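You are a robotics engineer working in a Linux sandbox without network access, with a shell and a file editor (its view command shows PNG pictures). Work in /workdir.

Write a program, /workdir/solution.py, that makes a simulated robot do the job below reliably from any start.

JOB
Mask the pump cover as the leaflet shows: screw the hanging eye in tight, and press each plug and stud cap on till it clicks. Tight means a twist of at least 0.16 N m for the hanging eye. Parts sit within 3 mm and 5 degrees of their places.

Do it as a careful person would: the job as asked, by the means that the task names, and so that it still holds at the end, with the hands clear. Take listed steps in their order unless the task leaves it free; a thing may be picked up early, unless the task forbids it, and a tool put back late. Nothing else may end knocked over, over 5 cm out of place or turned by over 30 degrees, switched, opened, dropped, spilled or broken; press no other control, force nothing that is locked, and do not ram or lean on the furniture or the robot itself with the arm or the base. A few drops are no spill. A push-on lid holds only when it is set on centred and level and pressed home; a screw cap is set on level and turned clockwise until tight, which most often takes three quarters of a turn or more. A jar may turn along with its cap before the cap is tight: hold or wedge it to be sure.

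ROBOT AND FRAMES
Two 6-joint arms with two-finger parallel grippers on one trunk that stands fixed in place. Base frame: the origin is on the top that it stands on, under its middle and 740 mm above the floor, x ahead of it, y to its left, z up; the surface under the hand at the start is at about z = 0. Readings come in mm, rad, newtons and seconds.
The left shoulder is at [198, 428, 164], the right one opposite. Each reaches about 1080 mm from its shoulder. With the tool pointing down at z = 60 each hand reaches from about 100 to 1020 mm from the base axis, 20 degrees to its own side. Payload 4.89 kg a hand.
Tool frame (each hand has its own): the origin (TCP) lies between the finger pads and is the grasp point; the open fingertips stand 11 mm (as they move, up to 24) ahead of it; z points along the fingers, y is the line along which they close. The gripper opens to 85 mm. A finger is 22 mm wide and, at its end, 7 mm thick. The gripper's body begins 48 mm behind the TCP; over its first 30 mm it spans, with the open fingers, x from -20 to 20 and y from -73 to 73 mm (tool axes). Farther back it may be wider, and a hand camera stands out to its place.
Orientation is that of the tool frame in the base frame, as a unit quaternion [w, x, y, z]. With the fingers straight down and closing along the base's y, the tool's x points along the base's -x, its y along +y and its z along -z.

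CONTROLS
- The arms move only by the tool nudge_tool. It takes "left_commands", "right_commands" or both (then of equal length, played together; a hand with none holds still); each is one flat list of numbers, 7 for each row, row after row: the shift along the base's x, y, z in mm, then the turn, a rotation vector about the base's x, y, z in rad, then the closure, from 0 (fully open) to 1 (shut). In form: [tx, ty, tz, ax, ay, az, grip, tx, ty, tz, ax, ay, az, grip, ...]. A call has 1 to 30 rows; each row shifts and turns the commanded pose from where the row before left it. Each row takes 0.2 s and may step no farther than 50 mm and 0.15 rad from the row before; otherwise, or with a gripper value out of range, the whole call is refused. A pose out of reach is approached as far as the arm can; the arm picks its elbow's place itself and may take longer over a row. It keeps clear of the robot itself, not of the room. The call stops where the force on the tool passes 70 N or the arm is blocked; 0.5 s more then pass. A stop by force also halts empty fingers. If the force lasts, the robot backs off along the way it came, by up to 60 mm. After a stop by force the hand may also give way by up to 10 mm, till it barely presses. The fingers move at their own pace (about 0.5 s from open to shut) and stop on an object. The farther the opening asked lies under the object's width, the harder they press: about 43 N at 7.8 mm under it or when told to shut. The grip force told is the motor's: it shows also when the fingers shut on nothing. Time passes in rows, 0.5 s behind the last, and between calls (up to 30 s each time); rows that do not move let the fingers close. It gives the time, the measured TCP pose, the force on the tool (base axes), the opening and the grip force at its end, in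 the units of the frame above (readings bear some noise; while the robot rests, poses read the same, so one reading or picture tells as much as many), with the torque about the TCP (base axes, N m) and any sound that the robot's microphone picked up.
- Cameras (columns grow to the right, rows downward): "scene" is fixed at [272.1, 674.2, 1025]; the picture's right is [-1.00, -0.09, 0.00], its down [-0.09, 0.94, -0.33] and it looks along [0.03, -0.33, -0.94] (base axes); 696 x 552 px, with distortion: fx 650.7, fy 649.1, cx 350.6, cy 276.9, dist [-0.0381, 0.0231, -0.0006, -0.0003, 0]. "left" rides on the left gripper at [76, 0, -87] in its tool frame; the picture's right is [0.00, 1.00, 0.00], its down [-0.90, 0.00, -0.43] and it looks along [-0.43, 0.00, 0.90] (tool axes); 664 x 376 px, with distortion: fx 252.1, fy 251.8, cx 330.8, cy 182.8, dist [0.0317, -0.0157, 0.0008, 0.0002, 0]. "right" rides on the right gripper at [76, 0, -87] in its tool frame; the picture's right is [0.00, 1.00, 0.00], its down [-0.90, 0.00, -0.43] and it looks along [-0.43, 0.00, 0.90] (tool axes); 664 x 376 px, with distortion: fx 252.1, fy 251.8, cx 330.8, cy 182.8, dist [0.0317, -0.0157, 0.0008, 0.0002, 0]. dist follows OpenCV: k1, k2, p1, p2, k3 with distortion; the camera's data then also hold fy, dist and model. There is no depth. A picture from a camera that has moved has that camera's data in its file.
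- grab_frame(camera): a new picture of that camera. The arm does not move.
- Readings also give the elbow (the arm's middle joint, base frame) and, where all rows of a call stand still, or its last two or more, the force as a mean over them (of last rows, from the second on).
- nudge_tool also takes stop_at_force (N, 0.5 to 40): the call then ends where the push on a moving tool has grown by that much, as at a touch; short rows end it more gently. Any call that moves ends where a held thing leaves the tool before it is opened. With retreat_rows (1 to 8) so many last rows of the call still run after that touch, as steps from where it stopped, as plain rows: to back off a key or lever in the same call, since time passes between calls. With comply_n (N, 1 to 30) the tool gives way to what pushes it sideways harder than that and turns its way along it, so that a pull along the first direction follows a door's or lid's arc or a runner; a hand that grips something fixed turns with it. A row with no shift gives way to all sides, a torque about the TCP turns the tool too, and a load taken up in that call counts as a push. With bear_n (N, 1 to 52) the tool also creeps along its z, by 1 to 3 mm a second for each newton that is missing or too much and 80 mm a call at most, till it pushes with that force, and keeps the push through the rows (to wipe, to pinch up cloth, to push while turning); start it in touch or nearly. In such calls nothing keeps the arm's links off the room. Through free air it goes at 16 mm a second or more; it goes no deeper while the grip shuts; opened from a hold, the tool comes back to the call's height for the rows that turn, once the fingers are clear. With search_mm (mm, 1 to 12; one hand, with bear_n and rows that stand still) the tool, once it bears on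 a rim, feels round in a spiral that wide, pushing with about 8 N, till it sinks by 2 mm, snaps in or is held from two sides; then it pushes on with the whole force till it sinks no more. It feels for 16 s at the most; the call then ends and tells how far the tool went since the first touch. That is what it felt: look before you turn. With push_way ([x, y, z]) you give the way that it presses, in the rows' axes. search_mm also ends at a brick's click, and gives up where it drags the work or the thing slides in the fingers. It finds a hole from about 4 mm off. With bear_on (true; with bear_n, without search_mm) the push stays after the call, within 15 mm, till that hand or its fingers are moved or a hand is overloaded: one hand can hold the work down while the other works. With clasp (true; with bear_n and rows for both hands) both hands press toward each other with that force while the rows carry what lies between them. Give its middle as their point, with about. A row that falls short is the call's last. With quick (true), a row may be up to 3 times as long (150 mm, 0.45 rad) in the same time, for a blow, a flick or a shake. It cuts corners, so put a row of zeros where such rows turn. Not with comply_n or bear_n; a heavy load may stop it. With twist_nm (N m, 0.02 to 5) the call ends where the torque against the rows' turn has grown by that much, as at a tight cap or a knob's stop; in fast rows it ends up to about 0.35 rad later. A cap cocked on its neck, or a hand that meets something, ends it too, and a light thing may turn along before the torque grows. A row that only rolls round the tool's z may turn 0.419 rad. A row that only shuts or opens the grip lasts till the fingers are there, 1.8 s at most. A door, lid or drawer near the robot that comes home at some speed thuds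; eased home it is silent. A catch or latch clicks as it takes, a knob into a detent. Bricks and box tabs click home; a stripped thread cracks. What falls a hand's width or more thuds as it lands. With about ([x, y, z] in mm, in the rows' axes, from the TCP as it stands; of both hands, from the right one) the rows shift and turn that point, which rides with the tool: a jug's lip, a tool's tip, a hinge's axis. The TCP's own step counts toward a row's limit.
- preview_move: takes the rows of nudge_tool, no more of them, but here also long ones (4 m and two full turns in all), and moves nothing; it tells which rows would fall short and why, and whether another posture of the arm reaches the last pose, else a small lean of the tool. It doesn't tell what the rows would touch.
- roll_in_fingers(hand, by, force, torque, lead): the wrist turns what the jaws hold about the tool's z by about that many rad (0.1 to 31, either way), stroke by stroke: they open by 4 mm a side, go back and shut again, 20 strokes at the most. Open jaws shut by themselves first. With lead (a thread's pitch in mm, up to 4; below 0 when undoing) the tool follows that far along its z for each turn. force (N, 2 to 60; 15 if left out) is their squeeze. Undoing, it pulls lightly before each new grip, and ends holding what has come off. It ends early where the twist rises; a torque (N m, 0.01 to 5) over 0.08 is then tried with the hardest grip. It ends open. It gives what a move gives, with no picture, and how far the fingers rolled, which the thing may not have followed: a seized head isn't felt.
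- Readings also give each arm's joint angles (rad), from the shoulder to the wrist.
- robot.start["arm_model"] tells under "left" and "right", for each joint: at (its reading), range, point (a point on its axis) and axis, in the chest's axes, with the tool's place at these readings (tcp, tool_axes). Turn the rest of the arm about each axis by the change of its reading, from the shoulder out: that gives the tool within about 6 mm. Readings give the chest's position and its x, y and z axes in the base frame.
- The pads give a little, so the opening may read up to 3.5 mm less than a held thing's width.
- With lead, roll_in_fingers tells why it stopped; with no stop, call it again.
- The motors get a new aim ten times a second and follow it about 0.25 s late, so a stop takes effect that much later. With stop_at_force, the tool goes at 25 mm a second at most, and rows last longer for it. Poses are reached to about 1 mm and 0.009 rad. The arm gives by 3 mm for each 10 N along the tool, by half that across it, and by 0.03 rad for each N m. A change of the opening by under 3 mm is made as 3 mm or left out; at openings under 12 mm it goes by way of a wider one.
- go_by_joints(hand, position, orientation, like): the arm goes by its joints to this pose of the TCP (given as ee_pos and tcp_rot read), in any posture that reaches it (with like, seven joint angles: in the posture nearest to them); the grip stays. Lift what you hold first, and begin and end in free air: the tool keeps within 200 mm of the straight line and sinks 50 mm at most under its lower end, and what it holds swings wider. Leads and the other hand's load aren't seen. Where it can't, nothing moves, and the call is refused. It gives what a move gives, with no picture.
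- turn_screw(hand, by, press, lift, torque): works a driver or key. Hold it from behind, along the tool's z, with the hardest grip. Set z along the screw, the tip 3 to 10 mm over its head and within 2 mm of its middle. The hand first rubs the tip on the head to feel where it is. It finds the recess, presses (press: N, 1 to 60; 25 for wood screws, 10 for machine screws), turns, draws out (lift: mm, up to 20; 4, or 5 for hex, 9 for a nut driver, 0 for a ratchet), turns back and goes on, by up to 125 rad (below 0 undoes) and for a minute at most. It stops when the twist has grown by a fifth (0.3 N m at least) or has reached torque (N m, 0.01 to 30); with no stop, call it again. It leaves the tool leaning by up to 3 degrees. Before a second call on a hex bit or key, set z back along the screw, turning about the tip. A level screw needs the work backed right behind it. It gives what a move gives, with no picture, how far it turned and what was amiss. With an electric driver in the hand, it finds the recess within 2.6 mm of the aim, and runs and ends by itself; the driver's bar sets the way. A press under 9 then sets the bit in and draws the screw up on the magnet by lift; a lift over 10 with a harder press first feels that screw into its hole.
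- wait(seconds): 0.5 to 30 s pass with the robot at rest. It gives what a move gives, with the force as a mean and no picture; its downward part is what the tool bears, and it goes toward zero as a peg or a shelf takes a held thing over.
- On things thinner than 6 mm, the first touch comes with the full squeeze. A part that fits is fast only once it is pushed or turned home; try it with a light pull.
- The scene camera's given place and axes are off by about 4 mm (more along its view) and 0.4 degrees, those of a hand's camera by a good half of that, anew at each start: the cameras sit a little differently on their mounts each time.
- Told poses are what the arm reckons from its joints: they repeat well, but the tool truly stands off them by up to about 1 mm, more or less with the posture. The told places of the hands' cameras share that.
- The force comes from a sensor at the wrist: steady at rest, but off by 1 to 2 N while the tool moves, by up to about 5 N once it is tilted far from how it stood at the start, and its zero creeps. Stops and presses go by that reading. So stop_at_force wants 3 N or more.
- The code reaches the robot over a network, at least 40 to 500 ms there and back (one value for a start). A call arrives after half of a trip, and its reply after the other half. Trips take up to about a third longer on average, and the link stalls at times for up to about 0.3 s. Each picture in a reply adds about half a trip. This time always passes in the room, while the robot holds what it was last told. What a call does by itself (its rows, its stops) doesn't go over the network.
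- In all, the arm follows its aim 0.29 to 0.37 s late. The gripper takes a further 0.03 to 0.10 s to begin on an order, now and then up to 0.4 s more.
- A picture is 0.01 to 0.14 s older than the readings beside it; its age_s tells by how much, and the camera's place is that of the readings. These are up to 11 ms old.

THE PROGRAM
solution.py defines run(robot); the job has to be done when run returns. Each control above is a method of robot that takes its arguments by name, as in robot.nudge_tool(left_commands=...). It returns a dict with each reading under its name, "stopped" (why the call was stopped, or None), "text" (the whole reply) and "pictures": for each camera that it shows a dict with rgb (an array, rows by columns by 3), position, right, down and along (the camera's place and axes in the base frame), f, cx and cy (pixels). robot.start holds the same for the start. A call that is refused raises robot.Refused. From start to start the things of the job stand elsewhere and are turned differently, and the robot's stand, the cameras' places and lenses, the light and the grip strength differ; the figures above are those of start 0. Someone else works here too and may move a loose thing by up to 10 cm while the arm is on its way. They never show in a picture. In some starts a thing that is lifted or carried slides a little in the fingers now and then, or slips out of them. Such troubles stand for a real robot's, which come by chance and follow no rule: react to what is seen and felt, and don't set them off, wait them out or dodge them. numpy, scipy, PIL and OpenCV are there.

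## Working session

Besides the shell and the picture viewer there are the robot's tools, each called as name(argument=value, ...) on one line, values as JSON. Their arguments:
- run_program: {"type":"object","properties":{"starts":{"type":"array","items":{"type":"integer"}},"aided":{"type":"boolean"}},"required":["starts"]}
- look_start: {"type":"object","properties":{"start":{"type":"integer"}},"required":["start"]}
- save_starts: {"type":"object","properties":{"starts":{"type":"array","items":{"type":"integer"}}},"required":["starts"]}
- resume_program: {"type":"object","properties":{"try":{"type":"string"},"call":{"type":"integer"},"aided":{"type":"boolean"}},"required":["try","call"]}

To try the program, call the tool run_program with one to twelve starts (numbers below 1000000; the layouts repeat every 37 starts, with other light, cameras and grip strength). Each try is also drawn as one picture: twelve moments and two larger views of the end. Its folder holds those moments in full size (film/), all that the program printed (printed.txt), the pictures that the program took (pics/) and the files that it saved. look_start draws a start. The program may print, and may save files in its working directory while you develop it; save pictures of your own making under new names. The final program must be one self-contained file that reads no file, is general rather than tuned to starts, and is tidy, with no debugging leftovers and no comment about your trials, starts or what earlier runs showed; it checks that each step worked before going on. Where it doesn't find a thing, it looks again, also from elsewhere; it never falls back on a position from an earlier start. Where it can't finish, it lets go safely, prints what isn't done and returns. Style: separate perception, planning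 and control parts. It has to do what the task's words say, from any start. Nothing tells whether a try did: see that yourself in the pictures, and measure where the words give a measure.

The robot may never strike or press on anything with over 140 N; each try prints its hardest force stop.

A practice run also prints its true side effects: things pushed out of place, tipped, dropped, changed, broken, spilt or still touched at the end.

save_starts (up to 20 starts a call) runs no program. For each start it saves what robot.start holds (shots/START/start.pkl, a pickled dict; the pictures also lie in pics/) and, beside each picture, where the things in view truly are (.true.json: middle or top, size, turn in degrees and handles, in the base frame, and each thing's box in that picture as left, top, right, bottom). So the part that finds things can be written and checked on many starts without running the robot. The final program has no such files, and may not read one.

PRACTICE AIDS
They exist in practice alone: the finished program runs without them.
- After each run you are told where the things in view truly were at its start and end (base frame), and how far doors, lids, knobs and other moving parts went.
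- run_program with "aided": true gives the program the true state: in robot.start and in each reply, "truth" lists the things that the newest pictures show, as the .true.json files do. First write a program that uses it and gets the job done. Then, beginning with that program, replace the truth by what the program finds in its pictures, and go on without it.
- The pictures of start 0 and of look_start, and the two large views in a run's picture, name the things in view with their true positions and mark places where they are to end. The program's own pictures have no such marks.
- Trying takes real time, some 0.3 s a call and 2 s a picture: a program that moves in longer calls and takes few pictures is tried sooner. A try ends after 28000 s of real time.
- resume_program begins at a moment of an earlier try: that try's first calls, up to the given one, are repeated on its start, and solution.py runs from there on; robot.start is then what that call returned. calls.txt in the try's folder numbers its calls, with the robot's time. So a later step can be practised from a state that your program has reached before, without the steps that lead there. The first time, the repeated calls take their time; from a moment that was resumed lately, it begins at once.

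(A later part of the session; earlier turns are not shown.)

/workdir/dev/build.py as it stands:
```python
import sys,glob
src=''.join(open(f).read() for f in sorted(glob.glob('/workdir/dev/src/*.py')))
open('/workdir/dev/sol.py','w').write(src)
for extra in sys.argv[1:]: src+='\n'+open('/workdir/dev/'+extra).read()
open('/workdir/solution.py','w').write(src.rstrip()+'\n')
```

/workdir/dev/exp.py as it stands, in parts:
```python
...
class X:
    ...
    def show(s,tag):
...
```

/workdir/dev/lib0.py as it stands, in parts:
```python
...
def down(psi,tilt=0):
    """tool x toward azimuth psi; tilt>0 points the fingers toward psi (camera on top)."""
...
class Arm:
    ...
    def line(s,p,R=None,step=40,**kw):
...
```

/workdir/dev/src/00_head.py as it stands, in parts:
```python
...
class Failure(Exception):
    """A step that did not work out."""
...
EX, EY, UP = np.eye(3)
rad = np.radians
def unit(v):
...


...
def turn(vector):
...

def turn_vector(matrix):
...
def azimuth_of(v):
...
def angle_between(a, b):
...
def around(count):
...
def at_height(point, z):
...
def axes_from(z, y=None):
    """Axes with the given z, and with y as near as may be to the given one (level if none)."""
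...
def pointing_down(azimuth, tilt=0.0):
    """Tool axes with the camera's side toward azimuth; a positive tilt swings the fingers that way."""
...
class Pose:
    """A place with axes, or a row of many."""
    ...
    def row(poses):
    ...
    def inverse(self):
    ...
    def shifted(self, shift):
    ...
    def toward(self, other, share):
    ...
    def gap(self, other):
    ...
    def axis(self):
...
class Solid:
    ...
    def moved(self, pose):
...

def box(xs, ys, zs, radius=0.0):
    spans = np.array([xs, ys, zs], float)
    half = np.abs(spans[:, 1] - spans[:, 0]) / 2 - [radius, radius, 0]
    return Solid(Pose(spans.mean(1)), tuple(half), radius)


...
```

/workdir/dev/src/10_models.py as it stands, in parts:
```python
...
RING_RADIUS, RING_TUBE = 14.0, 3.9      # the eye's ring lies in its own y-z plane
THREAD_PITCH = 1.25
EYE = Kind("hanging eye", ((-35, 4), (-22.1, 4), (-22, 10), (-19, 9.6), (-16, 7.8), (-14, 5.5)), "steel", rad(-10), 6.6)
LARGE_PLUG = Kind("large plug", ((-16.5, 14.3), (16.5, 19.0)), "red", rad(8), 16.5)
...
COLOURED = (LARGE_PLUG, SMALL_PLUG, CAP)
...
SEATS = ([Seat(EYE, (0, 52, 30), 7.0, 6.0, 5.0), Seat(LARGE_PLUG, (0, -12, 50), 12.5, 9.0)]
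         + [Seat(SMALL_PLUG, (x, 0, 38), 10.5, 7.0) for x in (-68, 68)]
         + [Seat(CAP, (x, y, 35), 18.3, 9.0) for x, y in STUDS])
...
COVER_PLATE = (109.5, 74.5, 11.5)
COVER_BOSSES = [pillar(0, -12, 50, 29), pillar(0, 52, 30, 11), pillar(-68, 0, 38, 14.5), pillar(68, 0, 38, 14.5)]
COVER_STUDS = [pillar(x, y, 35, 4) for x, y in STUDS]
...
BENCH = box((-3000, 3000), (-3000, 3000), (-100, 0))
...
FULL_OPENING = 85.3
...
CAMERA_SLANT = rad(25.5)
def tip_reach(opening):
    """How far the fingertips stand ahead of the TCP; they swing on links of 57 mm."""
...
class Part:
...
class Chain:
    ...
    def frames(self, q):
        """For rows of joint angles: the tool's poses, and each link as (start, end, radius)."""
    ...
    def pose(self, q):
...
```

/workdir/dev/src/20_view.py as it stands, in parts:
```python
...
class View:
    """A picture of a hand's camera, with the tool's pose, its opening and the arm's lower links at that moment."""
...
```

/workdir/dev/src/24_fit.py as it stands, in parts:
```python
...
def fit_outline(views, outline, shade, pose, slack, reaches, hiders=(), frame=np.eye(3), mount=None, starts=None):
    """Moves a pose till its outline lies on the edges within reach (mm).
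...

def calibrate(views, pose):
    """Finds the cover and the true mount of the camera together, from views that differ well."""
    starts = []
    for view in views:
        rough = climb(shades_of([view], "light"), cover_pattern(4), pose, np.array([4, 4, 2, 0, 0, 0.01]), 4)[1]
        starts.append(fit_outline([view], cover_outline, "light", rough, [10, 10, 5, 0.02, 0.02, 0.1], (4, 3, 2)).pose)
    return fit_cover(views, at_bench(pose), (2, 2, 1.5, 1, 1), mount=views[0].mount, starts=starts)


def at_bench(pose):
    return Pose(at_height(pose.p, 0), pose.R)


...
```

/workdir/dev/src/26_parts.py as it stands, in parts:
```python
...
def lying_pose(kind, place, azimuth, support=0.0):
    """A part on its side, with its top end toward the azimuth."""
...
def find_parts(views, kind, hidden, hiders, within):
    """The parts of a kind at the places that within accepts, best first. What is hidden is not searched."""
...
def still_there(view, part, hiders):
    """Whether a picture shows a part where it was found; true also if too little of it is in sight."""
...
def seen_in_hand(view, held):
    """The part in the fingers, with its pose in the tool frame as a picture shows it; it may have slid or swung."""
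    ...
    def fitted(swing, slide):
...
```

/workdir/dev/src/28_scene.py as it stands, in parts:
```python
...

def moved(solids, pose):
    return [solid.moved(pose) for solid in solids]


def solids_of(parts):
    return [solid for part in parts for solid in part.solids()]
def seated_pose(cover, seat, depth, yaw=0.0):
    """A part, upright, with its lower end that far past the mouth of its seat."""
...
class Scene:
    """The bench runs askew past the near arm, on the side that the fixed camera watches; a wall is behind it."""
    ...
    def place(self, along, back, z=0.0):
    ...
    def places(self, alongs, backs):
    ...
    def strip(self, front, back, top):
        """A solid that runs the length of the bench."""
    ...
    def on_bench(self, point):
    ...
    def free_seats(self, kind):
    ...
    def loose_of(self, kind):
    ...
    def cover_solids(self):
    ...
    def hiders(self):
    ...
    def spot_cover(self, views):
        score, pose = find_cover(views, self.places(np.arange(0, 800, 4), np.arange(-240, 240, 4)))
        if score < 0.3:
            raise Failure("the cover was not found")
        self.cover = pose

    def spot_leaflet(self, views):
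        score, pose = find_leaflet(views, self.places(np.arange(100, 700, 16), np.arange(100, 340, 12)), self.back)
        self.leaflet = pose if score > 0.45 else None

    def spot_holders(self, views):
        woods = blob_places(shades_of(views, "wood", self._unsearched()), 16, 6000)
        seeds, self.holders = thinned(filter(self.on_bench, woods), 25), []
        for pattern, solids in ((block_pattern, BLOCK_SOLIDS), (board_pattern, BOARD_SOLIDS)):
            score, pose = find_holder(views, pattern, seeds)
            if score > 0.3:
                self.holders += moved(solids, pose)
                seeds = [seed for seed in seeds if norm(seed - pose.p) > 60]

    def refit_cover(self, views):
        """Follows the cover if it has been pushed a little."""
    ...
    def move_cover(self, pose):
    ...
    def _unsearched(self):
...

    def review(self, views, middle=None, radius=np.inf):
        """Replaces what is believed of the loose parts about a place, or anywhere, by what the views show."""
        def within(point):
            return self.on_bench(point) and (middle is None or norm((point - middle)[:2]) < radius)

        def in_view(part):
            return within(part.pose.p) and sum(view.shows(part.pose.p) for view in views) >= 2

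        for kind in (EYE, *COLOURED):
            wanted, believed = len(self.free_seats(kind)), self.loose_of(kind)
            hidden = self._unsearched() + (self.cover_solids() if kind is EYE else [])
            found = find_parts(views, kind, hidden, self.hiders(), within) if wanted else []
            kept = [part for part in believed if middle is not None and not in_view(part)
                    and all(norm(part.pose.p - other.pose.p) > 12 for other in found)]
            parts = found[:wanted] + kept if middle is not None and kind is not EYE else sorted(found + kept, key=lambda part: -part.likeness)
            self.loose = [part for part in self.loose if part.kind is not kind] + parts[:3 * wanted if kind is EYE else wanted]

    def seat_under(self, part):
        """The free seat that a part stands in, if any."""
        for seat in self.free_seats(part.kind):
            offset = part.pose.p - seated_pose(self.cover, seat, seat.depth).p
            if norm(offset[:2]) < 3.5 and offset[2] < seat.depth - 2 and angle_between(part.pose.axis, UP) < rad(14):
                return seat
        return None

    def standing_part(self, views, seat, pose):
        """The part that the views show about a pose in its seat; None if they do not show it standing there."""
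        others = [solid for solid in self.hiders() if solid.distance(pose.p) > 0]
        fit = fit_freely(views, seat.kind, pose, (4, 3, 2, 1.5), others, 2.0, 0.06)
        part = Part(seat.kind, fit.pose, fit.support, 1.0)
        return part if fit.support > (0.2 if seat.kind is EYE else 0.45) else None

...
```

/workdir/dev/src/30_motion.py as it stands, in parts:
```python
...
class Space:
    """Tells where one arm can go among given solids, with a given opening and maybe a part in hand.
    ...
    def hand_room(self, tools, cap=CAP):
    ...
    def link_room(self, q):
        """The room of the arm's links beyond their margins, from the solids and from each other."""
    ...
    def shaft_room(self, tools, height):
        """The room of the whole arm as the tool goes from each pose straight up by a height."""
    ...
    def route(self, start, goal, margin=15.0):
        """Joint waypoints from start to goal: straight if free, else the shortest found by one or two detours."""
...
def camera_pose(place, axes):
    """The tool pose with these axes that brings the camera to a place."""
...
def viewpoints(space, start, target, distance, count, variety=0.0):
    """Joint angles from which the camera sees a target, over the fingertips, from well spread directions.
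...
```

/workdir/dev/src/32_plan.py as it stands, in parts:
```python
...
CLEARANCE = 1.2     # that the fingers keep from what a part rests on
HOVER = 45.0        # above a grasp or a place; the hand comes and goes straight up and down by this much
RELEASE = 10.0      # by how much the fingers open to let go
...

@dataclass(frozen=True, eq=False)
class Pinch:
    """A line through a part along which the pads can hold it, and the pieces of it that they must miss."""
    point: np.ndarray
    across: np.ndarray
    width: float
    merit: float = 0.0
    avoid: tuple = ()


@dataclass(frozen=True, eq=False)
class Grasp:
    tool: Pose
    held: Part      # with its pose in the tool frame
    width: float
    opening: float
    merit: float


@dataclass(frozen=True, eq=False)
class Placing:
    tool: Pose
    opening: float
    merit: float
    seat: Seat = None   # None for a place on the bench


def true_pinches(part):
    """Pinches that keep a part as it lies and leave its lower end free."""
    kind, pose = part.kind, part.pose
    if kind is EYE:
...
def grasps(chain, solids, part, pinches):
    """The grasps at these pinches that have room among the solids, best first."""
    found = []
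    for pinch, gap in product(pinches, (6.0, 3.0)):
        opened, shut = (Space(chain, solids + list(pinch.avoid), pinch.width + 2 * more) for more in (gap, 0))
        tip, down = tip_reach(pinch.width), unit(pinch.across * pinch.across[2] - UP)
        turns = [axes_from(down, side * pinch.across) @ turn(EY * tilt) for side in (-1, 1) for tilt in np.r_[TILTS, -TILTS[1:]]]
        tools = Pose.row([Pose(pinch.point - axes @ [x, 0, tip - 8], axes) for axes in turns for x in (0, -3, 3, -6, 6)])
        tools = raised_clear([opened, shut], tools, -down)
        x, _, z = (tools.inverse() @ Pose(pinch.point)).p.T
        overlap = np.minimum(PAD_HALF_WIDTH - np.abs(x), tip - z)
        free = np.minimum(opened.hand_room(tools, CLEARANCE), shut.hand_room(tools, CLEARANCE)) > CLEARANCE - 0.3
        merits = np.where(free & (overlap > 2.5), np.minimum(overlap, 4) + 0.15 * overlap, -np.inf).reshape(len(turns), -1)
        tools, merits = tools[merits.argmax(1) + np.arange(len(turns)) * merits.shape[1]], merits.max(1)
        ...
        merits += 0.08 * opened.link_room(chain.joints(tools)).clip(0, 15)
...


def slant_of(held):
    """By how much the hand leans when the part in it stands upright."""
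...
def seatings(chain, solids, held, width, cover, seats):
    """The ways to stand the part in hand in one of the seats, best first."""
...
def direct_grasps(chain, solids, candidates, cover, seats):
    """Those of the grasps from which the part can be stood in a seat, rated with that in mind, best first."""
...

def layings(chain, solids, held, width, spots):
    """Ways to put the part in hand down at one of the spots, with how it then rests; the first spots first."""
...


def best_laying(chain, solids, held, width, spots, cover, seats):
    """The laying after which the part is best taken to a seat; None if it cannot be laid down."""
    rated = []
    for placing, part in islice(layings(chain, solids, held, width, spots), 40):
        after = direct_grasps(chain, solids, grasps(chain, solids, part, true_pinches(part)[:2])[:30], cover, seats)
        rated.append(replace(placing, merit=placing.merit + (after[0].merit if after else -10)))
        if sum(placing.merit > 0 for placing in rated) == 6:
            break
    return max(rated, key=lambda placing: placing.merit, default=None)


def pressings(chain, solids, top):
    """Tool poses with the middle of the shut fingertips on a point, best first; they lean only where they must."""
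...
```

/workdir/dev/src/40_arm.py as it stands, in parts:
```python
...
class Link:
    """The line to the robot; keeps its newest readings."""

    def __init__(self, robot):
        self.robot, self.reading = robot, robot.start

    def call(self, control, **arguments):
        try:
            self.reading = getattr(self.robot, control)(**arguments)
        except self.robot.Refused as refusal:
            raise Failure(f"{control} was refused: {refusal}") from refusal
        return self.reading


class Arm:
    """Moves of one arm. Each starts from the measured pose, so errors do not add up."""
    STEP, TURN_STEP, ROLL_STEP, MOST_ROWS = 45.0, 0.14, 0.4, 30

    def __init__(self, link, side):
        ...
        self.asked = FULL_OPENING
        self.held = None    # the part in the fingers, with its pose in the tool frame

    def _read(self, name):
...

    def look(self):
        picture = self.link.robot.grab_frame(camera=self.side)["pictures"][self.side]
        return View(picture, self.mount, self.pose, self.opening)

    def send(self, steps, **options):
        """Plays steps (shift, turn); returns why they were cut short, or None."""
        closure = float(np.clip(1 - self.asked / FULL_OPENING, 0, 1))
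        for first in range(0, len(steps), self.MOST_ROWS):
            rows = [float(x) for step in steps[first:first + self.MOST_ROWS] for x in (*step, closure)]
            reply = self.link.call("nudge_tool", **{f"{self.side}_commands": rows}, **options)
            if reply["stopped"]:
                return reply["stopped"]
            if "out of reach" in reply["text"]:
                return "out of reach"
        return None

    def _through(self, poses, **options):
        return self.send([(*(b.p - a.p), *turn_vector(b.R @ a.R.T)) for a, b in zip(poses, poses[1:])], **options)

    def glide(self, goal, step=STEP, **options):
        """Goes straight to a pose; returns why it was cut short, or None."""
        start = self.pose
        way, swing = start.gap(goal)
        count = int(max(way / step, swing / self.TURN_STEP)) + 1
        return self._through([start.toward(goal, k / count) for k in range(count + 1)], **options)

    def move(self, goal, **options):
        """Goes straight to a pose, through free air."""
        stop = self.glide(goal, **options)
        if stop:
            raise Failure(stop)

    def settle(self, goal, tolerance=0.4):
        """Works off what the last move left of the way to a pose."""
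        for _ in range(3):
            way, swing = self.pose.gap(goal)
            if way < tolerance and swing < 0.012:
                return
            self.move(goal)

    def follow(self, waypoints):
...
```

```bash
cd /workdir; export OMP_NUM_THREADS=1
python3 - <<'E'
def sub(f,a,b):
    p='/workdir/dev/src/'+f; s=open(p).read(); assert a in s,(f,a); open(p,'w').write(s.replace(a,b,1))
sub('28_scene.py','score < 0.3:','score < 0.45:')
sub('28_scene.py','score > 0.45 else','score > 0.3 else')
sub('28_scene.py','if score > 0.3:','if score > 0.4:')
s=open('/workdir/dev/src/28_scene.py').read()
a=s.index('    def review('); b=s.index('    def seat_under')
s=s[:a]+'''    def review(self, views, middle=None, radius=120.0):
        """Searches the views for loose parts, about a place or all over; what is found displaces older beliefs."""
        def within(point):
            return self.on_bench(point) and (middle is None or norm((point - middle)[:2]) < radius)

        for kind in (EYE, *COLOURED):
            wanted = len(self.free_seats(kind))
            hidden = self._unsearched() + (self.cover_solids() if kind is EYE else [])
            found = find_parts(views, kind, hidden, self.hiders(), within) if wanted else []
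            older = [part for part in self.loose_of(kind) if middle is not None
                     and all(norm(part.pose.p - other.pose.p) > 12 for other in found)]
            parts = found + sorted(older, key=lambda part: within(part.pose.p))
            if kind is EYE:     # other things may look like it, so the next best guesses are kept too
                parts, wanted = sorted(parts, key=lambda part: -part.likeness), 3 * wanted
            self.loose = [part for part in self.loose if part.kind is not kind] + parts[:wanted]

'''+s[b:]
open('/workdir/dev/src/28_scene.py','w').write(s)
sub('32_plan.py','overlap > 2.5','overlap > 2.2')
sub('32_plan.py','''def best_laying(chain, solids, held, width, spots, cover, seats):
    """The laying after which the part is best taken to a seat; None if it cannot be laid down."""
    rated = []
    for placing, part in islice(layings(chain, solids, held, width, spots), 40):
        after = direct_grasps(chain, solids, grasps(chain, solids, part, true_pinches(part)[:2])[:30], cover, seats)
        rated.append(replace(placing, merit=placing.merit + (after[0].merit if after else -10)))
        if sum(placing.merit > 0 for placing in rated) == 6:
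            break
    return max(rated, key=lambda placing: placing.merit, default=None)


''','')
s=open('/workdir/dev/src/32_plan.py').read()
s=s.rstrip()+'''


@dataclass(frozen=True, eq=False)
class Sweep:
    """The clockwise strokes of an upright hand on the eye: each ends at the azimuth `end`."""
    end: float
    stroke: float
    merit: float


EYE_OPENING = 44.0      # in which the ring turns freely
EYE_GRIP = 50.0 + tip_reach(2 * RING_TUBE)      # the TCP's height while it turns the eye


def sweeps(chain, solids, axis):
    """Half turns about an upright axis, or else quarter turns, best first."""
    azimuths, space, found = around(48), Space(chain, solids, EYE_OPENING), []
    tools = Pose.row([Pose(at_height(axis, EYE_GRIP), pointing_down(azimuth)) for azimuth in azimuths])
    joints = chain.joints(tools)
    room = np.where(space.shaft_room(tools, HOVER) > 1, np.minimum(space.link_room(joints), 12), -1)
    for count, bonus in ((24, 6), (12, 0)):
        for first in range(48):
            run = np.arange(first, first + count + 1) % 48
            if room[run].min() > 0 and np.abs(np.diff(joints[run, 5])).max() < 1:
                found.append(Sweep(azimuths[first], azimuths[count], room[run].min() + bonus - np.abs(joints[run, 5]).max()))
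    return sorted(found, key=lambda sweep: -sweep.merit)


'''
open('/workdir/dev/src/32_plan.py','w').write(s)
E
cat > dev/src/34_planner.py <<'E'
# ======================================================================================
# Planning: which arm does what
# ======================================================================================

@dataclass(frozen=True, eq=False)
class Transfer:
    """A part's way to a seat; or, with a laying, to a place where it can be taken better."""
    chain: Chain
    part: Part
    grasp: Grasp
    laying: Placing = None


class Planner:
    """Plans for either arm while the other one is parked. The near arm has the first turn."""
    PARKING = np.array([[2.36, -0.1, 0.7, 0.6, np.pi / 2, 0], [1.0, -0.4, 1.0, 0.6, np.pi / 2, 0]])

    def __init__(self, scene, chains):
        self.scene, self.chains, self.parking = scene, chains, dict(zip(chains, self.PARKING))
        self.failed = []    # tool poses that did not work out

    def _solids(self, chain, without=None):
        other, = (other for other in self.chains if other is not chain)
        return self.scene.solids(without) + other.solids(self.parking[other])

    def _untried(self, options):
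        return [option for option in options
                if not any(way < 10 and swing < 0.15 for way, swing in map(option.tool.gap, self.failed))]

    def _direct(self, chain, part, pinches, without):
        solids, scene = self._solids(chain, without), self.scene
        candidates = self._untried(grasps(chain, solids, part, pinches))
        return direct_grasps(chain, solids, candidates, scene.cover, scene.free_seats(part.kind))

    def _seater(self, kind):
        """The first arm that can bring a well held part of this kind to a free seat."""
        held = Part(kind, Pose(UP * 16, axes_from((-1, 0, -1))))
        for chain in self.chains:
            if len(seatings(chain, self._solids(chain), held, kind.girth, self.scene.cover, self.scene.free_seats(kind))) > 1:
                return chain
        return self.chains[0]

    def laying(self, chain, held, width, near, without=None):
        """The place to put a held part down from which it is best taken to a seat; None if there is none."""
        seater, rated = self._seater(held.kind), []
        spots = sorted(self.scene.spots(near), key=lambda spot: norm((spot - seater.shoulder)[:2]) < 340)
        for placing, part in islice(layings(chain, self._solids(chain, without), held, width, spots), 48):
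            if self._untried([placing]):
                onward = self._direct(seater, part, true_pinches(part)[:2], without)
                rated.append(replace(placing, merit=placing.merit + (onward[0].merit if onward else -20)))
            if sum(placing.merit > 0 for placing in rated) == 6:
                break
        return max(rated, key=lambda placing: placing.merit, default=None)

    def _direct_transfers(self, chain, part):
        return [Transfer(chain, part, grasp) for grasp in self._direct(chain, part, true_pinches(part), part)[:1]]

    def _relays(self, chain, part, pinches):
        return [Transfer(chain, part, grasp) for grasp in self._untried(grasps(chain, self._solids(chain, part), part, pinches(part)))]

    def transfer(self, parts, chains=None):
        """The easiest next move for one of these parts."""
        chains = chains or self.chains
        for pinches, chain in product((true_pinches, makeshift_pinches), chains):
            direct = [plan for part in parts if pinches is true_pinches for plan in self._direct_transfers(chain, part)]
            if direct:
                return max(direct, key=lambda plan: plan.grasp.merit)
            relays = [plan for part in parts for plan in self._relays(chain, part, pinches)]
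            for plan in sorted(relays, key=lambda plan: -plan.grasp.merit):
                if lay_down(plan.grasp.held, plan.grasp.width):
                    return plan
        raise Failure(f"no way to take the {parts[0].kind.name}")

    def seating(self, chain, held, width):
        scene = self.scene
        for placing in self._untried(seatings(chain, self._solids(chain), held, width, scene.cover, scene.free_seats(held.kind))):
            return placing
        raise Failure(f"no way to seat the {held.kind.name} as it is held")

    def pressing(self, part, chains):
        """(chain, placing) for pressing on a standing part; the first arm that need hardly lean is taken."""
        found = []
        for chain in chains:
            found += [(chain, placing) for placing in self._untried(pressings(chain, self._solids(chain, part), part.pose(UP * part.kind.top)))[:1]]
            if found and found[-1][1].merit > -1.5:
                break
        if not found:
            raise Failure(f"no way to press the {part.kind.name}")
        return max(found, key=lambda pair: pair[1].merit)

    def sweep(self, eye, chains):
        """(chain, sweep) for turning the eye; the first arm that has good room is taken."""
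        found = []
        for chain in chains:
            found += [(chain, sweep) for sweep in sweeps(chain, self._solids(chain, eye), eye.pose.p)[:1]]
            if found and found[-1][1].merit > 4:
                break
        if not found:
            raise Failure("no room to turn the hanging eye")
        return max(found, key=lambda pair: pair[1].merit)


E
python3 - <<'E'
p='/workdir/dev/src/32_plan.py'; s=open(p).read()
a=s.index('def layings('); b=s.index('def pressings(')
s=s[:a]+'''def lay_down(held, width):
    """How the part in hand is let go over the origin: (tool pose, its rest pose, its fall); None if it would fall far."""
    kind = held.kind
    rests = [lying_pose(kind, np.zeros(3), 0.0) @ Pose(np.zeros(3), turn(UP * spin)) for spin in around(2 if kind is EYE else 72)]
    rests = Pose.row(rests + [Pose(UP * kind.foot)] * (kind is LARGE_PLUG))
    tools = rests @ held.pose.inverse()
    falls = np.maximum(CLEARANCE - Space(None, [BENCH], width).hand_room(tools), 0)
    best = np.argmin(falls + 10 * tools.axis[:, 2] + 10 * np.abs(tools.R[:, 2, 1]) - 10 * rests.axis[:, 2])
    return (tools[best].shifted(UP * falls[best]), rests[best], falls[best]) if falls[best] < 12 else None


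def layings(chain, solids, held, width, spots):
    """Ways to put the part in hand down at one of the spots, with how it then rests; the first spots first."""
    space, way = Space(chain, solids, width + RELEASE), lay_down(held, width)
    for spot in spots if way else []:
        tool, rest, fall = way
        shifts = Pose.row([Pose(at_height(spot, 0), turn(UP * yaw)) for yaw in around(12)])
        tools = shifts @ tool
        roomy = (space.shaft_room(tools.shifted(UP), HOVER) > CLEARANCE) & (space.link_room(chain.joints(tools)) > 10)
        for k in np.flatnonzero(roomy):
            yield Placing(tools[k], space.opening, -fall), Part(held.kind, shifts[k] @ rest)


'''+s[b:]
open(p,'w').write(s)
E
```

```text
(no output)
```

```bash
cd /workdir; export OMP_NUM_THREADS=1
python3 - <<'E'
p='/workdir/dev/src/34_planner.py'; s=open(p).read()
a=s.index('    def _direct_transfers('); b=s.index('    def seating(')
s=s[:a]+'''    def _direct_transfer(self, chain, parts):
        found = [Transfer(chain, part, grasp, True) for part in parts for grasp in self._direct(chain, part, true_pinches(part), part)]
        return max(found, key=lambda plan: plan.grasp.merit, default=None)

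    def _relay(self, chain, parts, pinches):
        found = [Transfer(chain, part, grasp, False) for part in parts
                 for grasp in self._untried(grasps(chain, self._solids(chain, part), part, pinches(part)))]
        found.sort(key=lambda plan: -plan.grasp.merit)
        return next((plan for plan in found if lay_down(plan.grasp.held, plan.grasp.width)), None)

    def transfer(self, parts, chains):
        """The easiest next move for one of these parts, with one of these arms."""
        near, far = self.chains
        for chain, pinches in ((self._seater(parts[0].kind), None), (near, true_pinches), (far, None), (far, true_pinches),
                               (near, makeshift_pinches), (far, makeshift_pinches)):
            plan = chain in chains and (self._relay(chain, parts, pinches) if pinches else self._direct_transfer(chain, parts))
            if plan:
                return plan
        raise Failure(f"no way to take the {parts[0].kind.name}")

'''+s[b:]
s=s.replace('''    """A part's way to a seat; or, with a laying, to a place where it can be taken better."""''','''    """A part's way to a seat or, if not direct, to a place on the bench where it can be taken better."""''').replace("    laying: Placing = None\n","    direct: bool\n")
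open(p,'w').write(s)

p='/workdir/dev/src/40_arm.py'; s=open(p).read()
s=s.replace('''    """The line to the robot; keeps its newest readings."""

    def __init__(self, robot):
        self.robot, self.reading = robot, robot.start

    def call(self, control, **arguments):
        try:
            self.reading = getattr(self.robot, control)(**arguments)
        except self.robot.Refused as refusal:
            raise Failure(f"{control} was refused: {refusal}") from refusal
        return self.reading
''','''    """The line to the robot; keeps its newest readings and counts the clicks that it hears."""

    def __init__(self, robot):
        self.robot, self.reading, self.clicks = robot, robot.start, 0

    def ask(self, control, **arguments):
        try:
            reply = getattr(self.robot, control)(**arguments)
        except self.robot.Refused as refusal:
            raise Failure(f"{control} was refused: {refusal}") from refusal
        self.clicks += any(line.startswith("heard") and ("snap" in line or "click" in line) for line in reply["text"].splitlines())
        return reply

    def call(self, control, **arguments):
        self.reading = self.ask(control, **arguments)
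        return self.reading
''')
a=s.index('    def look(')
s=s[:a]+'''    def look(self):
        picture = self.link.ask("grab_frame", camera=self.side)["pictures"][self.side]
        return View(picture, self.mount, self.pose, self.opening, self.chain.solids(self.joints)[:4])

    def _rows(self, steps):
        closure = np.clip(1 - self.asked / FULL_OPENING, 0, 1)
        return {f"{self.side}_commands": [float(x) for step in steps for x in (*step, closure)]}

    @staticmethod
    def _steps(poses):
        return [(*(b.p - a.p), *turn_vector(b.R @ a.R.T)) for a, b in zip(poses, poses[1:])]

    def send(self, steps, **options):
        """Plays steps (shift, turn); tells whether a touch or a twist that the options ask for has ended them."""
        for first in range(0, len(steps), self.MOST_ROWS):
            reply = self.link.call("nudge_tool", **self._rows(steps[first:first + self.MOST_ROWS]), **options)
            stop = reply["stopped"] or ("out of reach" if "out of reach" in reply["text"] else None)
            if stop and "left the tool" in stop:
                raise Failure("the part slipped out of the fingers")
            if stop and (not options or stop == "out of reach"):
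                raise Failure(f"a move fell short: {stop}")
            if stop:
                return True
        return False

    def glide(self, goal, step=STEP, turn_step=TURN_STEP, **options):
        """Goes straight to a pose; tells whether a touch or a twist has ended that."""
        start = self.pose
        way, swing = start.gap(goal)
        count = int(max(way / step, swing / turn_step)) + 1
        return self.send(self._steps([start.toward(goal, k / count) for k in range(count + 1)]), **options)

    def settle(self, goal, tolerance=0.35):
        """Works off what the last move left of the way to a pose."""
        for _ in range(3):
            way, swing = self.pose.gap(goal)
            if way < tolerance and swing < 0.012:
                return
            self.glide(goal)

    def rise(self, height):
        self.glide(self.pose.shifted(UP * height), step=15)

    def follow(self, waypoints, then=()):
        """Goes along straight lines in joint space, if the robot says that it can, and could then go on to further poses."""
        poses = [self.chain.pose(waypoints[0])]
        for a, b in zip(waypoints, waypoints[1:]):
            tools = self.chain.frames(np.linspace(a, b, 200))[0]
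            swings = Rotation.from_matrix(tools.R[1:] @ np.swapaxes(tools.R[:-1], 1, 2)).magnitude()
            effort = np.cumsum(np.maximum.reduce([norm(np.diff(tools.p, axis=0), axis=1) / self.STEP, swings / self.TURN_STEP,
                                                  np.full(199, np.abs(b - a).max() / 199 / 0.2)]) + 1e-9)
            count = int(effort[-1]) + 1
            shares = np.interp(np.arange(1, count + 1) / count * effort[-1], effort, np.arange(1, 200) / 199)
            poses += [self.chain.pose(a + share * (b - a)) for share in shares]
        samples = [poses[k] for k in np.unique(np.linspace(0, len(poses) - 1, self.MOST_ROWS - len(then)).round().astype(int))]
        if not self.link.ask("preview_move", **self._rows(self._steps(samples + list(then)))).get("every row is in reach"):
            raise Failure("the way is out of the arm's reach")
        self.send(self._steps(poses))

    def set_opening(self, opening):
        self.asked = opening
        self.send([np.zeros(6)])

    def rest(self):
        """Stands still for a moment, which steadies the readings of force and twist."""
        self.link.call("wait", seconds=0.5)


'''
s=s.replace("STEP, TURN_STEP, ROLL_STEP, MOST_ROWS = 45.0, 0.14, 0.4, 30","STEP, TURN_STEP, MOST_ROWS = 45.0, 0.14, 30")
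s=s.replace('''        self.held = None    # the part in the fingers, with its pose in the tool frame
''','')
open(p,'w').write(s)
E
cat > dev/src/44_worker.py <<'E'
# ======================================================================================
# Control: what one arm does at the bench
# ======================================================================================

class Worker:
    # Where a part is tried, in turn, if it does not go into its seat: along the tool's x-z plane, and across it.
    PECKS = [(0, 0), (1.1, 0), (-1.1, 0), (2.2, 0), (-2.2, 0), (0.6, 1.1), (-0.6, -1.1), (-0.6, 1.1), (0.6, -1.1), (3.3, 0), (-3.3, 0)]
    MOST_PUSH = 52.0        # N
    TIGHT = 0.23            # N m, a good margin over the 0.16 that is asked

    def __init__(self, arm, other, scene, planner):
        self.arm, self.other, self.scene, self.planner, self.chain = arm, other, scene, planner, arm.chain
        self.held = None    # the part in the fingers, with its pose in the tool frame
        self.width = 0.0    # of that part between the pads

    # ---- getting about ----

    def space(self, opening):
        low = self.scene.strip(Scene.FRONT, Scene.WALL, 25)
        return Space(self.chain, self.scene.solids() + self.other.chain.solids(self.other.joints) + [low], opening, self.held)

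    def travel(self, joints, opening=FULL_OPENING, then=()):
        """Goes to a posture; empty fingers take the given opening on the way."""
        if not self.held:
            self.arm.asked = opening
        self.arm.follow(self.space(self.width if self.held else opening).route(self.arm.joints, joints), then)

    def hover_over(self, tool, opening):
        self.planner.failed.append(tool)
        self.travel(self.chain.joints(tool.shifted(UP * HOVER)), opening, [tool])
        self.planner.failed.pop()
        self.arm.settle(tool.shifted(UP * HOVER))

    def park(self):
        self.travel(self.planner.parking[self.chain])

    def views_from(self, postures):
        """Pictures from those of the postures that can be reached."""
        views = []
        for joints in postures:
            try:
                self.travel(joints)
                views.append(self.arm.look())
            except Failure:
                self.withdraw()
        if len(views) < min(2, len(postures)):
            raise Failure("the camera cannot be brought into place")
        return views

    def views_of(self, target, count=3, distance=175, variety=0.0):
        return self.views_from(viewpoints(self.space(FULL_OPENING), self.arm.joints, target, distance, count, variety))

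    def views_down(self, places, way):
        """Pictures straight down from the places, with their upper edge toward way."""
        axes = pointing_down(azimuth_of(way), CAMERA_SLANT)
        return self.views_from([self.chain.joints(camera_pose(place, axes)) for place in places])

    def withdraw(self):
        """Gets the hand out of the work after a failure; a part that it still holds is laid down."""
        arm = self.arm
        arm.rest()
        if self.held and arm.opening < 4:
            self.scene.loose.append(replace(self.held, pose=lying_pose(self.held.kind, arm.pose.p, 0.0), likeness=1.0))
            self.held = None
        if not self.held and arm.asked < arm.opening + 2:
            arm.set_opening(min(arm.opening + RELEASE, FULL_OPENING))
        if arm.pose.p[2] < 120:
            arm.rise(HOVER if arm.pose.p[2] < 90 else HOVER / 2)
        if self.held:
            self.lay(self.planner.laying(self.chain, self.held, self.width, arm.pose.p))

    # ---- taking and placing ----

    def pick(self, part, grasp):
        arm = self.arm
        self.hover_over(grasp.tool, grasp.opening)
        if not still_there(arm.look(), part, self.scene.hiders()):
            raise Failure(f"the {part.kind.name} has moved")
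        if arm.glide(grasp.tool, step=5, stop_at_force=6) and arm.pose.gap(grasp.tool)[0] > 2:
            self.planner.failed.append(grasp.tool)
            raise Failure("the fingers met something on their way down")
        arm.settle(grasp.tool)
        arm.set_opening(0)
        if arm.opening < 5:
            self.planner.failed.append(grasp.tool)
            raise Failure(f"the fingers missed the {part.kind.name}")
        self.scene.loose.remove(part)
        self.held, self.width = grasp.held, max(grasp.width, arm.opening)
        arm.glide(grasp.tool.shifted(UP * HOVER), step=8)
        if arm.opening < 4:
            raise Failure("the part slipped out of the fingers")

    def let_go(self):
        """Opens the fingers and takes them away upward; gives the part as it is left."""
        arm = self.arm
        part, self.held = replace(self.held, pose=arm.pose @ self.held.pose, likeness=1.0), None
        self.scene.loose.append(part)
        arm.set_opening(min(self.width + RELEASE, FULL_OPENING))
        arm.glide(arm.pose.shifted(UP * HOVER), step=6)
        return part

    def lay(self, placing):
        if placing is None:
            raise Failure(f"no place to lay the {self.held.kind.name} down")
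        self.hover_over(placing.tool, placing.opening)
        self.arm.glide(placing.tool.shifted(UP * 12), step=5, stop_at_force=6)
        self.arm.glide(placing.tool.shifted(UP * 0.3), step=1.5, stop_at_force=4)
        return self.let_go()

    def stand_in_seat(self):
        """Stands the part in hand in a free seat and lets go; gives (seat, part)."""
        arm = self.arm
        self.held = seen_in_hand(arm.look(), self.held)
        placing = self.planner.seating(self.chain, self.held, self.width)
        target, seat = placing.tool @ self.held.pose, placing.seat
        self.hover_over(placing.tool, placing.opening)
        goal = self.aim(target)
        if goal.gap(placing.tool)[0] > 8 or goal.gap(placing.tool)[1] > 0.2:
            raise Failure(f"the {seat.kind.name} has shifted in the fingers")
        if arm.glide(goal.shifted(UP * (seat.entry + 6)), step=5, stop_at_force=6):
            self.planner.failed.append(placing.tool)
            raise Failure("the hand met something on its way to the seat")
        if not self.lead_in(self.aim(target), seat):
            self.planner.failed.append(placing.tool)
            raise Failure(f"the {seat.kind.name} does not go into its seat")
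        return seat, self.let_go()

    def aim(self, target):
        """The tool pose that brings the part to a target on the cover, by a picture that shows them both."""
        view, scene = self.arm.look(), self.scene
        self.held = seen_in_hand(view, self.held)
        in_the_way = solids_of([replace(self.held, pose=view.tool @ self.held.pose), *scene.fitted.values()])
        cover = seen_cover(view, scene.cover, in_the_way)
        return cover @ scene.cover.inverse() @ target @ self.held.pose.inverse()

    def lead_in(self, goal, seat):
        """Lowers the part gently, at one place after another, till it sinks into its seat."""
        arm, across = self.arm, unit(at_height(goal.R[:, 1], 0))
        for along, aside in self.PECKS:
            tried = goal.shifted(along * np.cross(across, UP) + aside * across)
            arm.settle(tried.shifted(UP * (seat.entry + 2.5)), 0.25)
            arm.glide(tried, step=0.8, stop_at_force=4)
            if seat.entry - (arm.pose.p[2] - goal.p[2]) > 3.5:
                return True
            arm.rise(goal.p[2] + seat.entry + 2.5 - arm.pose.p[2])
        return False

    # ---- fastening ----

    def press(self, placing):
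        """Presses with the shut fingertips, ever harder; tells whether it clicked."""
        arm, clicks = self.arm, self.arm.link.clicks
        self.hover_over(placing.tool, 0)
        arm.glide(placing.tool.shifted(UP * 9), step=5, stop_at_force=6)
        arm.rest()
        idle = arm.force[2]
        if not arm.glide(placing.tool.shifted(-4 * UP), step=0.8, stop_at_force=4):
            raise Failure("the fingertips found nothing to press")
        while arm.link.clicks == clicks and arm.force[2] - idle < self.MOST_PUSH and arm.pose.p[2] > placing.tool.p[2] - 8:
            arm.send([(0, 0, -0.8, 0, 0, 0)] * 3)
        arm.rise(HOVER)
        return arm.link.clicks > clicks

    def screw(self, eye, sweep):
        """Turns the eye stroke by stroke till it is tight; gives the azimuth of its ring's axis."""
        arm, axis, ring = self.arm, at_height(eye.pose.p, EYE_GRIP), azimuth_of(eye.pose.R[:, 0])

        def upright(azimuth):
            return Pose(axis, pointing_down(azimuth))

        for count in range(int(7 * 2 * np.pi / sweep.stroke)):
            # The pads meet the ring's faces or, after an odd number of quarter turns, its rim.
            left = (ring + np.pi / 2 - sweep.end - 0.05) % sweep.stroke + 0.05
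            start = upright(sweep.end + left)
            if count:
                self.roll_to(sweep.end + left, upright)
            else:
                self.hover_over(start, EYE_OPENING)
                if arm.glide(start, step=3, stop_at_force=6):
                    raise Failure("the fingers met something on their way to the eye")
            arm.settle(start)
            arm.rest()
            force, twist = arm.force, arm.twist
            arm.set_opening(0)
            if arm.opening < 4:
                raise Failure("the eye is not in its seat")
            steps = int(left / 0.13) + 1
            if arm.send([np.r_[-UP * THREAD_PITCH / (2 * np.pi), -UP] * left / steps] * steps, twist_nm=0.1):
                tight = self.tighten(twist, sweep.end)
            else:
                tight = False
            ring -= sweep.end + left - azimuth_of(arm.pose.R[:, 0])
            axis = axis + at_height(np.clip(0.05 * (arm.force - force), -0.7, 0.7), 0)
            arm.set_opening(EYE_OPENING)
            if tight:
                arm.rise(HOVER)
                return ring
        raise Failure("the eye does not get tight")

    def roll_to(self, azimuth, upright):
        """Turns the open hand back, anticlockwise."""
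        now = azimuth_of(self.arm.pose.R[:, 0])
        way = (azimuth - now + 0.5) % (2 * np.pi) - 0.5
        self.arm.through([self.arm.pose] + [upright(now + share * way) for share in np.linspace(0, 1, int(abs(way) / 0.13) + 2)[1:]])

    def tighten(self, idle, end):
        """Turns on in small steps, to a little past the azimuth end at most; tells whether the eye is tight."""
        arm = self.arm
        while True:
            arm.rest()
            if arm.twist - idle >= self.TIGHT:
                return True
            if np.sin(azimuth_of(arm.pose.R[:, 0]) - end) < -0.1:
                return False
            arm.send([np.r_[0, 0, 0, -UP * np.clip(0.7 * (self.TIGHT - arm.twist + idle), 0.02, 0.1)]])


E
cat > dev/src/50_job.py <<'E'
# ======================================================================================
# The job
# ======================================================================================

class Job:
    ATTEMPTS = 10       # for each part

    def __init__(self, robot):
        link, self.scene = Link(robot), Scene(robot.start)
        arms = [Arm(link, side) for side in (self.scene.near_side, self.scene.far_side)]
        self.planner = Planner(self.scene, [arm.chain for arm in arms])
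        self.near, self.far = (Worker(arm, other, self.scene, self.planner) for arm, other in (arms, arms[::-1]))
        self.worker, self.surveys = self.near, 0

    def run(self):
        self.far.arm.rise(max(400 - self.far.arm.pose.p[2], 1))
        self.far.park()
        for _ in range(3):
            for kind in (EYE, *COLOURED):
                while self.scene.free_seats(kind):
                    self.persist(self.fit_next, kind)
            self.persist(self.check_all)
            if len(self.scene.fitted) == len(SEATS):
                return
        raise Failure("parts do not stay in their seats")

    def persist(self, step, *arguments):
        """Repeats a step till it says that it is done; after a failure the hand first withdraws."""
        trouble, stuck = Failure("the step does not come to an end"), False
        for _ in range(self.ATTEMPTS):
            try:
                if stuck:
                    self.worker.withdraw()
                    stuck = False
                if step(*arguments):
                    return
            except Failure as failure:
                trouble, stuck = failure, True
        raise trouble

    def use(self, chain):
        """Parks the working arm and takes the other one, if need be."""
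        if chain is not self.worker.chain:
            self.worker.park()
            self.worker = self.near if chain is self.near.chain else self.far
            if self.scene.whole:
                self.calibrate([])

    def chains(self):
        """Both arms, the working one first."""
        return [self.worker.chain, self.worker.other.chain]

    # ---- looking ----

    def survey(self):
        """Looks the whole bench over; each time from other places."""
        scene, shift = self.scene, (0, 70, -70)[self.surveys % 3]
        scene.whole, self.surveys = False, self.surveys + 1
        self.use(self.near.chain)
        row = scene.place(np.linspace(680, 110, 5) + shift, np.array([30, 70, 20, 70, 50]), 400)
        views = self.worker.views_down(row, -scene.back)
        scene.spot_cover(views)
        others = self.worker.views_down(scene.place(np.array([230, 560]) + shift, np.array([80, 80]), 400), scene.back)
        scene.spot_leaflet(views + others)
        views = self.calibrate(views) + others
        scene.spot_leaflet(views)
        scene.spot_holders(views)
        scene.review(views)
        scene.whole = True

    def calibrate(self, views):
        """Measures the cover, and the working arm's camera with it; gives all views used."""
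        views = views + self.worker.views_of(self.scene.cover.p + 30 * UP, 4 if views else 5, 200, variety=0.4)
        fit = calibrate(views, self.scene.cover, solids_of(self.scene.fitted.values()))
        if fit.support < 0.3:
            self.scene.whole = False
            raise Failure("the cover cannot be made out")
        self.scene.move_cover(fit.pose)
        return views

    def inspect(self, part):
        """Looks at a part from close by, and follows it if it has been moved; gives it as it is now."""
        scene, kind = self.scene, part.kind
        for _ in range(3):
            aim = part.pose.p
            views = self.worker.views_of(aim)
            scene.loose.remove(part)
            scene.review(views, aim)
            part = min(scene.loose_of(kind), key=lambda other: norm(other.pose.p - aim) - 300 * other.likeness * (kind is EYE), default=None)
            if part is None or norm(part.pose.p - aim) > 130:
                break
            if norm(part.pose.p - aim) < 25:
                if kind is not EYE or part.likeness > 0.38:
                    return part
                scene.loose.remove(part)
                break
        raise Failure(f"the {kind.name} is not where it was seen")

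    def look_at_seat(self, seat, part):
        """The part as it stands in its seat; None if it does not."""
        views = self.worker.views_of(part.pose.p, 2 if seat.kind is not EYE else 3)
        self.scene.refit_cover(views)
        return self.scene.standing_part(views, seat, part.pose)

    def check_all(self):
        """Looks whether every part is still home; those that are not count as loose again."""
        scene = self.scene
        views = self.worker.views_of(scene.cover.p + 40 * UP, 4, 230)
        scene.refit_cover(views)
        for seat, part in list(scene.fitted.items()):
            if not scene.is_home(seat, scene.standing_part(views, seat, part.pose)):
                scene.loose.append(scene.fitted.pop(seat))
        return True

    # ---- doing ----

    def fit_next(self, kind):
        """Takes one more part of a kind a stage on; tells whether it is home."""
        scene = self.scene
        if not scene.whole or not scene.loose_of(kind):
            self.survey()
        parts = scene.loose_of(kind)[:1 if kind is EYE else None]
        if not parts:
            raise Failure(f"no {kind.name} is to be seen")
        for part in parts:
            if scene.seat_under(part):
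                return self.fasten(scene.seat_under(part), part)
        plan = self.planner.transfer(parts, self.chains())
        self.use(plan.chain)
        part = self.inspect(plan.part)
        if scene.seat_under(part):
            return False
        plan = self.planner.transfer([part], [plan.chain])
        if plan.direct:
            self.worker.pick(part, plan.grasp)
            return self.fasten(*self.worker.stand_in_seat())
        laying = self.planner.laying(plan.chain, plan.grasp.held, plan.grasp.width, part.pose.p, part)
        if laying is None:
            self.planner.failed.append(plan.grasp.tool)
            raise Failure(f"no place to lay the {kind.name} down")
        self.worker.pick(part, plan.grasp)
        self.worker.lay(laying)
        return False

    def fasten(self, seat, part):
        scene = self.scene
        yaw = azimuth_of(scene.cover.R.T @ part.pose.R[:, 0])
        seen = self.look_at_seat(seat, replace(part, pose=seated_pose(scene.cover, seat, seat.depth, yaw)))
        scene.loose.remove(part)
        if seen is None or scene.seat_under(seen) is not seat:
            scene.loose.append(replace(part, pose=lying_pose(seat.kind, part.pose.p, 0.0, COVER_PLATE[2])))
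            raise Failure(f"the {seat.kind.name} does not stand in its seat")
        part = replace(seen, pose=seated_pose(scene.cover, seat, seat.depth, azimuth_of(scene.cover.R.T @ seen.pose.R[:, 0])))
        scene.loose.append(part)
        if seat.kind is EYE:
            chain, sweep = self.planner.sweep(part, self.chains())
            self.use(chain)
            yaw = self.worker.screw(part, sweep) - azimuth_of(scene.cover.R[:, 0])
        else:
            chain, placing = self.planner.pressing(part, self.chains())
            self.use(chain)
            if not self.worker.press(placing):
                raise Failure(f"the {seat.kind.name} did not click")
        scene.loose = [other for other in scene.loose if other is not part and other.kind is not EYE]
        scene.fitted[seat] = replace(part, pose=seated_pose(scene.cover, seat, seat.depth + seat.travel, yaw))
        return True

    def finish(self):
        """Leaves the hands empty and clear of the work, and tells what is not done."""
        try:
            self.persist(lambda: self.worker.withdraw() or True)
        except Failure as failure:
            print(f"The hand could not withdraw: {failure}.")
        for kind in (EYE, *COLOURED):
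            if self.scene.free_seats(kind):
                print(f"Not done: {len(self.scene.free_seats(kind))} x {kind.name}.")


def run(robot):
    job = Job(robot)
    try:
        job.run()
    except Failure as failure:
        print(f"Giving up: {failure}.")
    job.finish()
E
python3 - <<'E'
def sub(f,a,b):
    p='/workdir/dev/src/'+f; s=open(p).read(); assert a in s,(f,a); open(p,'w').write(s.replace(a,b,1))
sub('40_arm.py','''    def glide(self''','''    def through(self, poses, **options):
        return self.send(self._steps(poses), **options)

    def glide(self''')
sub('40_arm.py','''        return self.send(self._steps([start.toward(goal, k / count) for k in range(count + 1)]), **options)''','''        return self.through([start.toward(goal, k / count) for k in range(count + 1)], **options)''')
sub('40_arm.py','''        self.send(self._steps(poses))

    def set_op''','''        self.through(poses)

    def set_op''')
sub('40_arm.py','step=STEP, turn_step=TURN_STEP, ','step=STEP, ')
sub('40_arm.py','swing / turn_step','swing / self.TURN_STEP')
sub('24_fit.py','def calibrate(views, pose):','def calibrate(views, pose, others):')
sub('24_fit.py','(2, 2, 1.5, 1, 1), mount=','(2, 2, 1.5, 1, 1), others, mount=')
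sub('24_fit.py','''def at_bench(''','''def seen_cover(view, pose, others):
    """Where the cover seems to be in one picture; this takes up what the arm is off in its present posture."""
    def hiders(at):
        return moved(COVER_BOSSES + COVER_STUDS, at) + others

    fit = fit_outline([view], cover_outline, "light", pose, [0.4, 0.4, 0.3, 0, 0, 0.001], (2.5, 1.5, 1), hiders)
    return fit.pose if fit.support > 0.3 else pose


def at_bench(''')
sub('28_scene.py','''def moved(solids, pose):
    return [solid.moved(pose) for solid in solids]


''','')
sub('00_head.py','''def box(''','''def moved(solids, pose):
    return [solid.moved(pose) for solid in solids]


def box(''')
sub('28_scene.py','''    def standing_part(''','''    def is_home(self, seat, part):
        home = seated_pose(self.cover, seat, seat.depth + seat.travel)
        return part is not None and norm(part.pose.p - home.p) < 2.8 and angle_between(part.pose.axis, UP) < rad(6)

    def standing_part(''')
E
cat > dev/x_record.py <<'E'

import pickle as _pickle, time as _time, functools as _ft
np.set_printoptions(precision=1,suppress=True,linewidth=200)
_LOG=[]; _TR=[]
class _Recorder:
    def __init__(s, robot):
        s._r=robot; s.start=robot.start; s.Refused=robot.Refused; s.log=_LOG; _LOG.append(('start',{},s._strip(robot.start)))
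    @staticmethod
    def _strip(r):
        r=dict(r); r['pictures']={k:{a:b for a,b in v.items() if a!='rgb'} for k,v in r.get('pictures',{}).items()}; return r
    def __getattr__(s, name):
        def call(**a):
            r=getattr(s._r,name)(**a); s.log.append((name,a,s._strip(r))); return r
        return call
def _t(*a): _TR.append(f'[{len(_LOG)-1}] '+' '.join(str(x) for x in a))
def _deg(x): return f'{np.degrees(x):.0f}'
def _d(x):
    if isinstance(x,Part): return f'<{x.kind.colour} {x.pose.p} az{_deg(azimuth_of(x.pose.axis))} el{_deg(np.arcsin(np.clip(x.pose.axis[2],-1,1)))} s{x.support:.2f} l{x.likeness:.2f}>'
    if isinstance(x,Transfer): return f'{x.chain.side} {"direct" if x.direct else "relay"} {x.part.kind.colour}{x.part.pose.p} tilt{_deg(np.arccos(-x.grasp.tool.R[2,2].clip(-1,1))*np.sign(x.grasp.tool.R[2,0]))} slant{_deg(slant_of(x.grasp.held))} w{x.grasp.width:.0f}/{x.grasp.opening:.0f} m{x.grasp.merit:.1f}'
    if isinstance(x,Placing): return f'{x.tool.p} m{x.merit:.1f} lean{_deg(np.arccos(-x.tool.R[2,2].clip(-1,1))*np.sign(x.tool.R[2,0]))}'+(f' seat{SEATS.index(x.seat)}' if x.seat else '')
    if isinstance(x,Sweep): return f'end{_deg(x.end)} stroke{_deg(x.stroke)} m{x.merit:.1f}'
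    if isinstance(x,Fit): return f'{x.pose.p} yaw{np.degrees(azimuth_of(x.pose.R[:,0])):.2f} s{x.support:.2f} n{x.seen}'
    if isinstance(x,Pose): return f'{x.p}'
    if isinstance(x,Chain): return x.side
    if isinstance(x,Seat): return f'seat{SEATS.index(x)}'
    if isinstance(x,tuple): return ' '.join(map(_d,x))
    return str(x)
_OBJ=[]
def _wrap(owner,name,show=lambda a,r:_d(r),keep=None):
    f=getattr(owner,name) if owner else globals()[name]
    def g(*a,**k):
        c=_time.process_time()
        try: r=f(*a,**k)
        except Failure as e:
            if not hasattr(e,'told'): e.told=1; _t('!!',name,e)
            raise
        c=_time.process_time()-c
        if show: _t(name,show(a,r),f'({c:.0f}s)' if c>3 else '')
        if keep: _OBJ.append((name,len(_LOG)-1,keep(a,r)))
        return r
    setattr(owner,name,g) if owner else globals().__setitem__(name,g)
_pp=lambda P:(P.p,P.R)
_wrap(None,'calibrate',lambda a,r:_d(r)+f' mount{a[0][0].mount.step[:3]}',lambda a,r:(_pp(r.pose),a[0][0].mount.step.copy()))
_wrap(None,'seen_in_hand',lambda a,r:f'foot{r.pose(-UP*r.kind.foot)-a[1].pose(-UP*r.kind.foot)} rot{np.degrees(turn_vector(r.pose.R@a[1].pose.R.T))} s{r.support:.2f}',lambda a,r:(r.kind.name,_pp(a[1].pose),_pp(r.pose)))
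_wrap(None,'seen_cover',lambda a,r:f'{r.p-a[1].p}',lambda a,r:(_pp(a[1]),_pp(r)))
_wrap(Scene,'review',lambda a,r:' '.join(map(_d,a[0].loose)) if len(a)<3 else '')
_wrap(Scene,'standing_part',lambda a,r:_d(r)+(f' d{r.pose.p-a[3].p}' if r else ''),lambda a,r:(a[2].kind.name,_pp(a[3])))
for _n in ('transfer','laying','seating','pressing','sweep'): _wrap(Planner,_n)
for _n in ('press','screw','lay'): _wrap(Worker,_n)
_wrap(Worker,'pick',lambda a,r:f'w{a[0].arm.opening}',lambda a,r:(a[1].kind.name,_pp(a[1].pose),_pp(a[2].tool)))
_wrap(Worker,'lead_in',lambda a,r:f'{r} off{a[0].arm.pose.p-a[1].p} F{a[0].arm.force}',lambda a,r:(_pp(a[1]),r))
_wrap(Worker,'tighten',lambda a,r:f'{r} {a[0].arm.twist-a[1]:.3f}')
for _n in ('withdraw','travel','stand_in_seat'): _wrap(Worker,_n,None)
_wrap(Job,'inspect')
for _n in ('fit_next','check_all'): _wrap(Job,_n,None)
_run=run
def run(robot):
    rec=_Recorder(robot); t=_time.time(); c=_time.process_time()
    try: _run(rec)
    finally:
        _pickle.dump(rec.log,open('log.pkl','wb')); _pickle.dump(_OBJ,open('obj.pkl','wb')); open('trace.txt','w').write('\n'.join(_TR)+'\n')
        print('wall',round(_time.time()-t),'cpu',round(_time.process_time()-c),'calls',len(_LOG),'failures',[l.split('!! ')[1] for l in _TR if '!!' in l])
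E
python3 dev/build.py x_record.py; python3 -c "import solution"; python3 -m pyflakes dev/sol.py 2>&1 | head
```

```text
python3.13: No module named pyflakes
```

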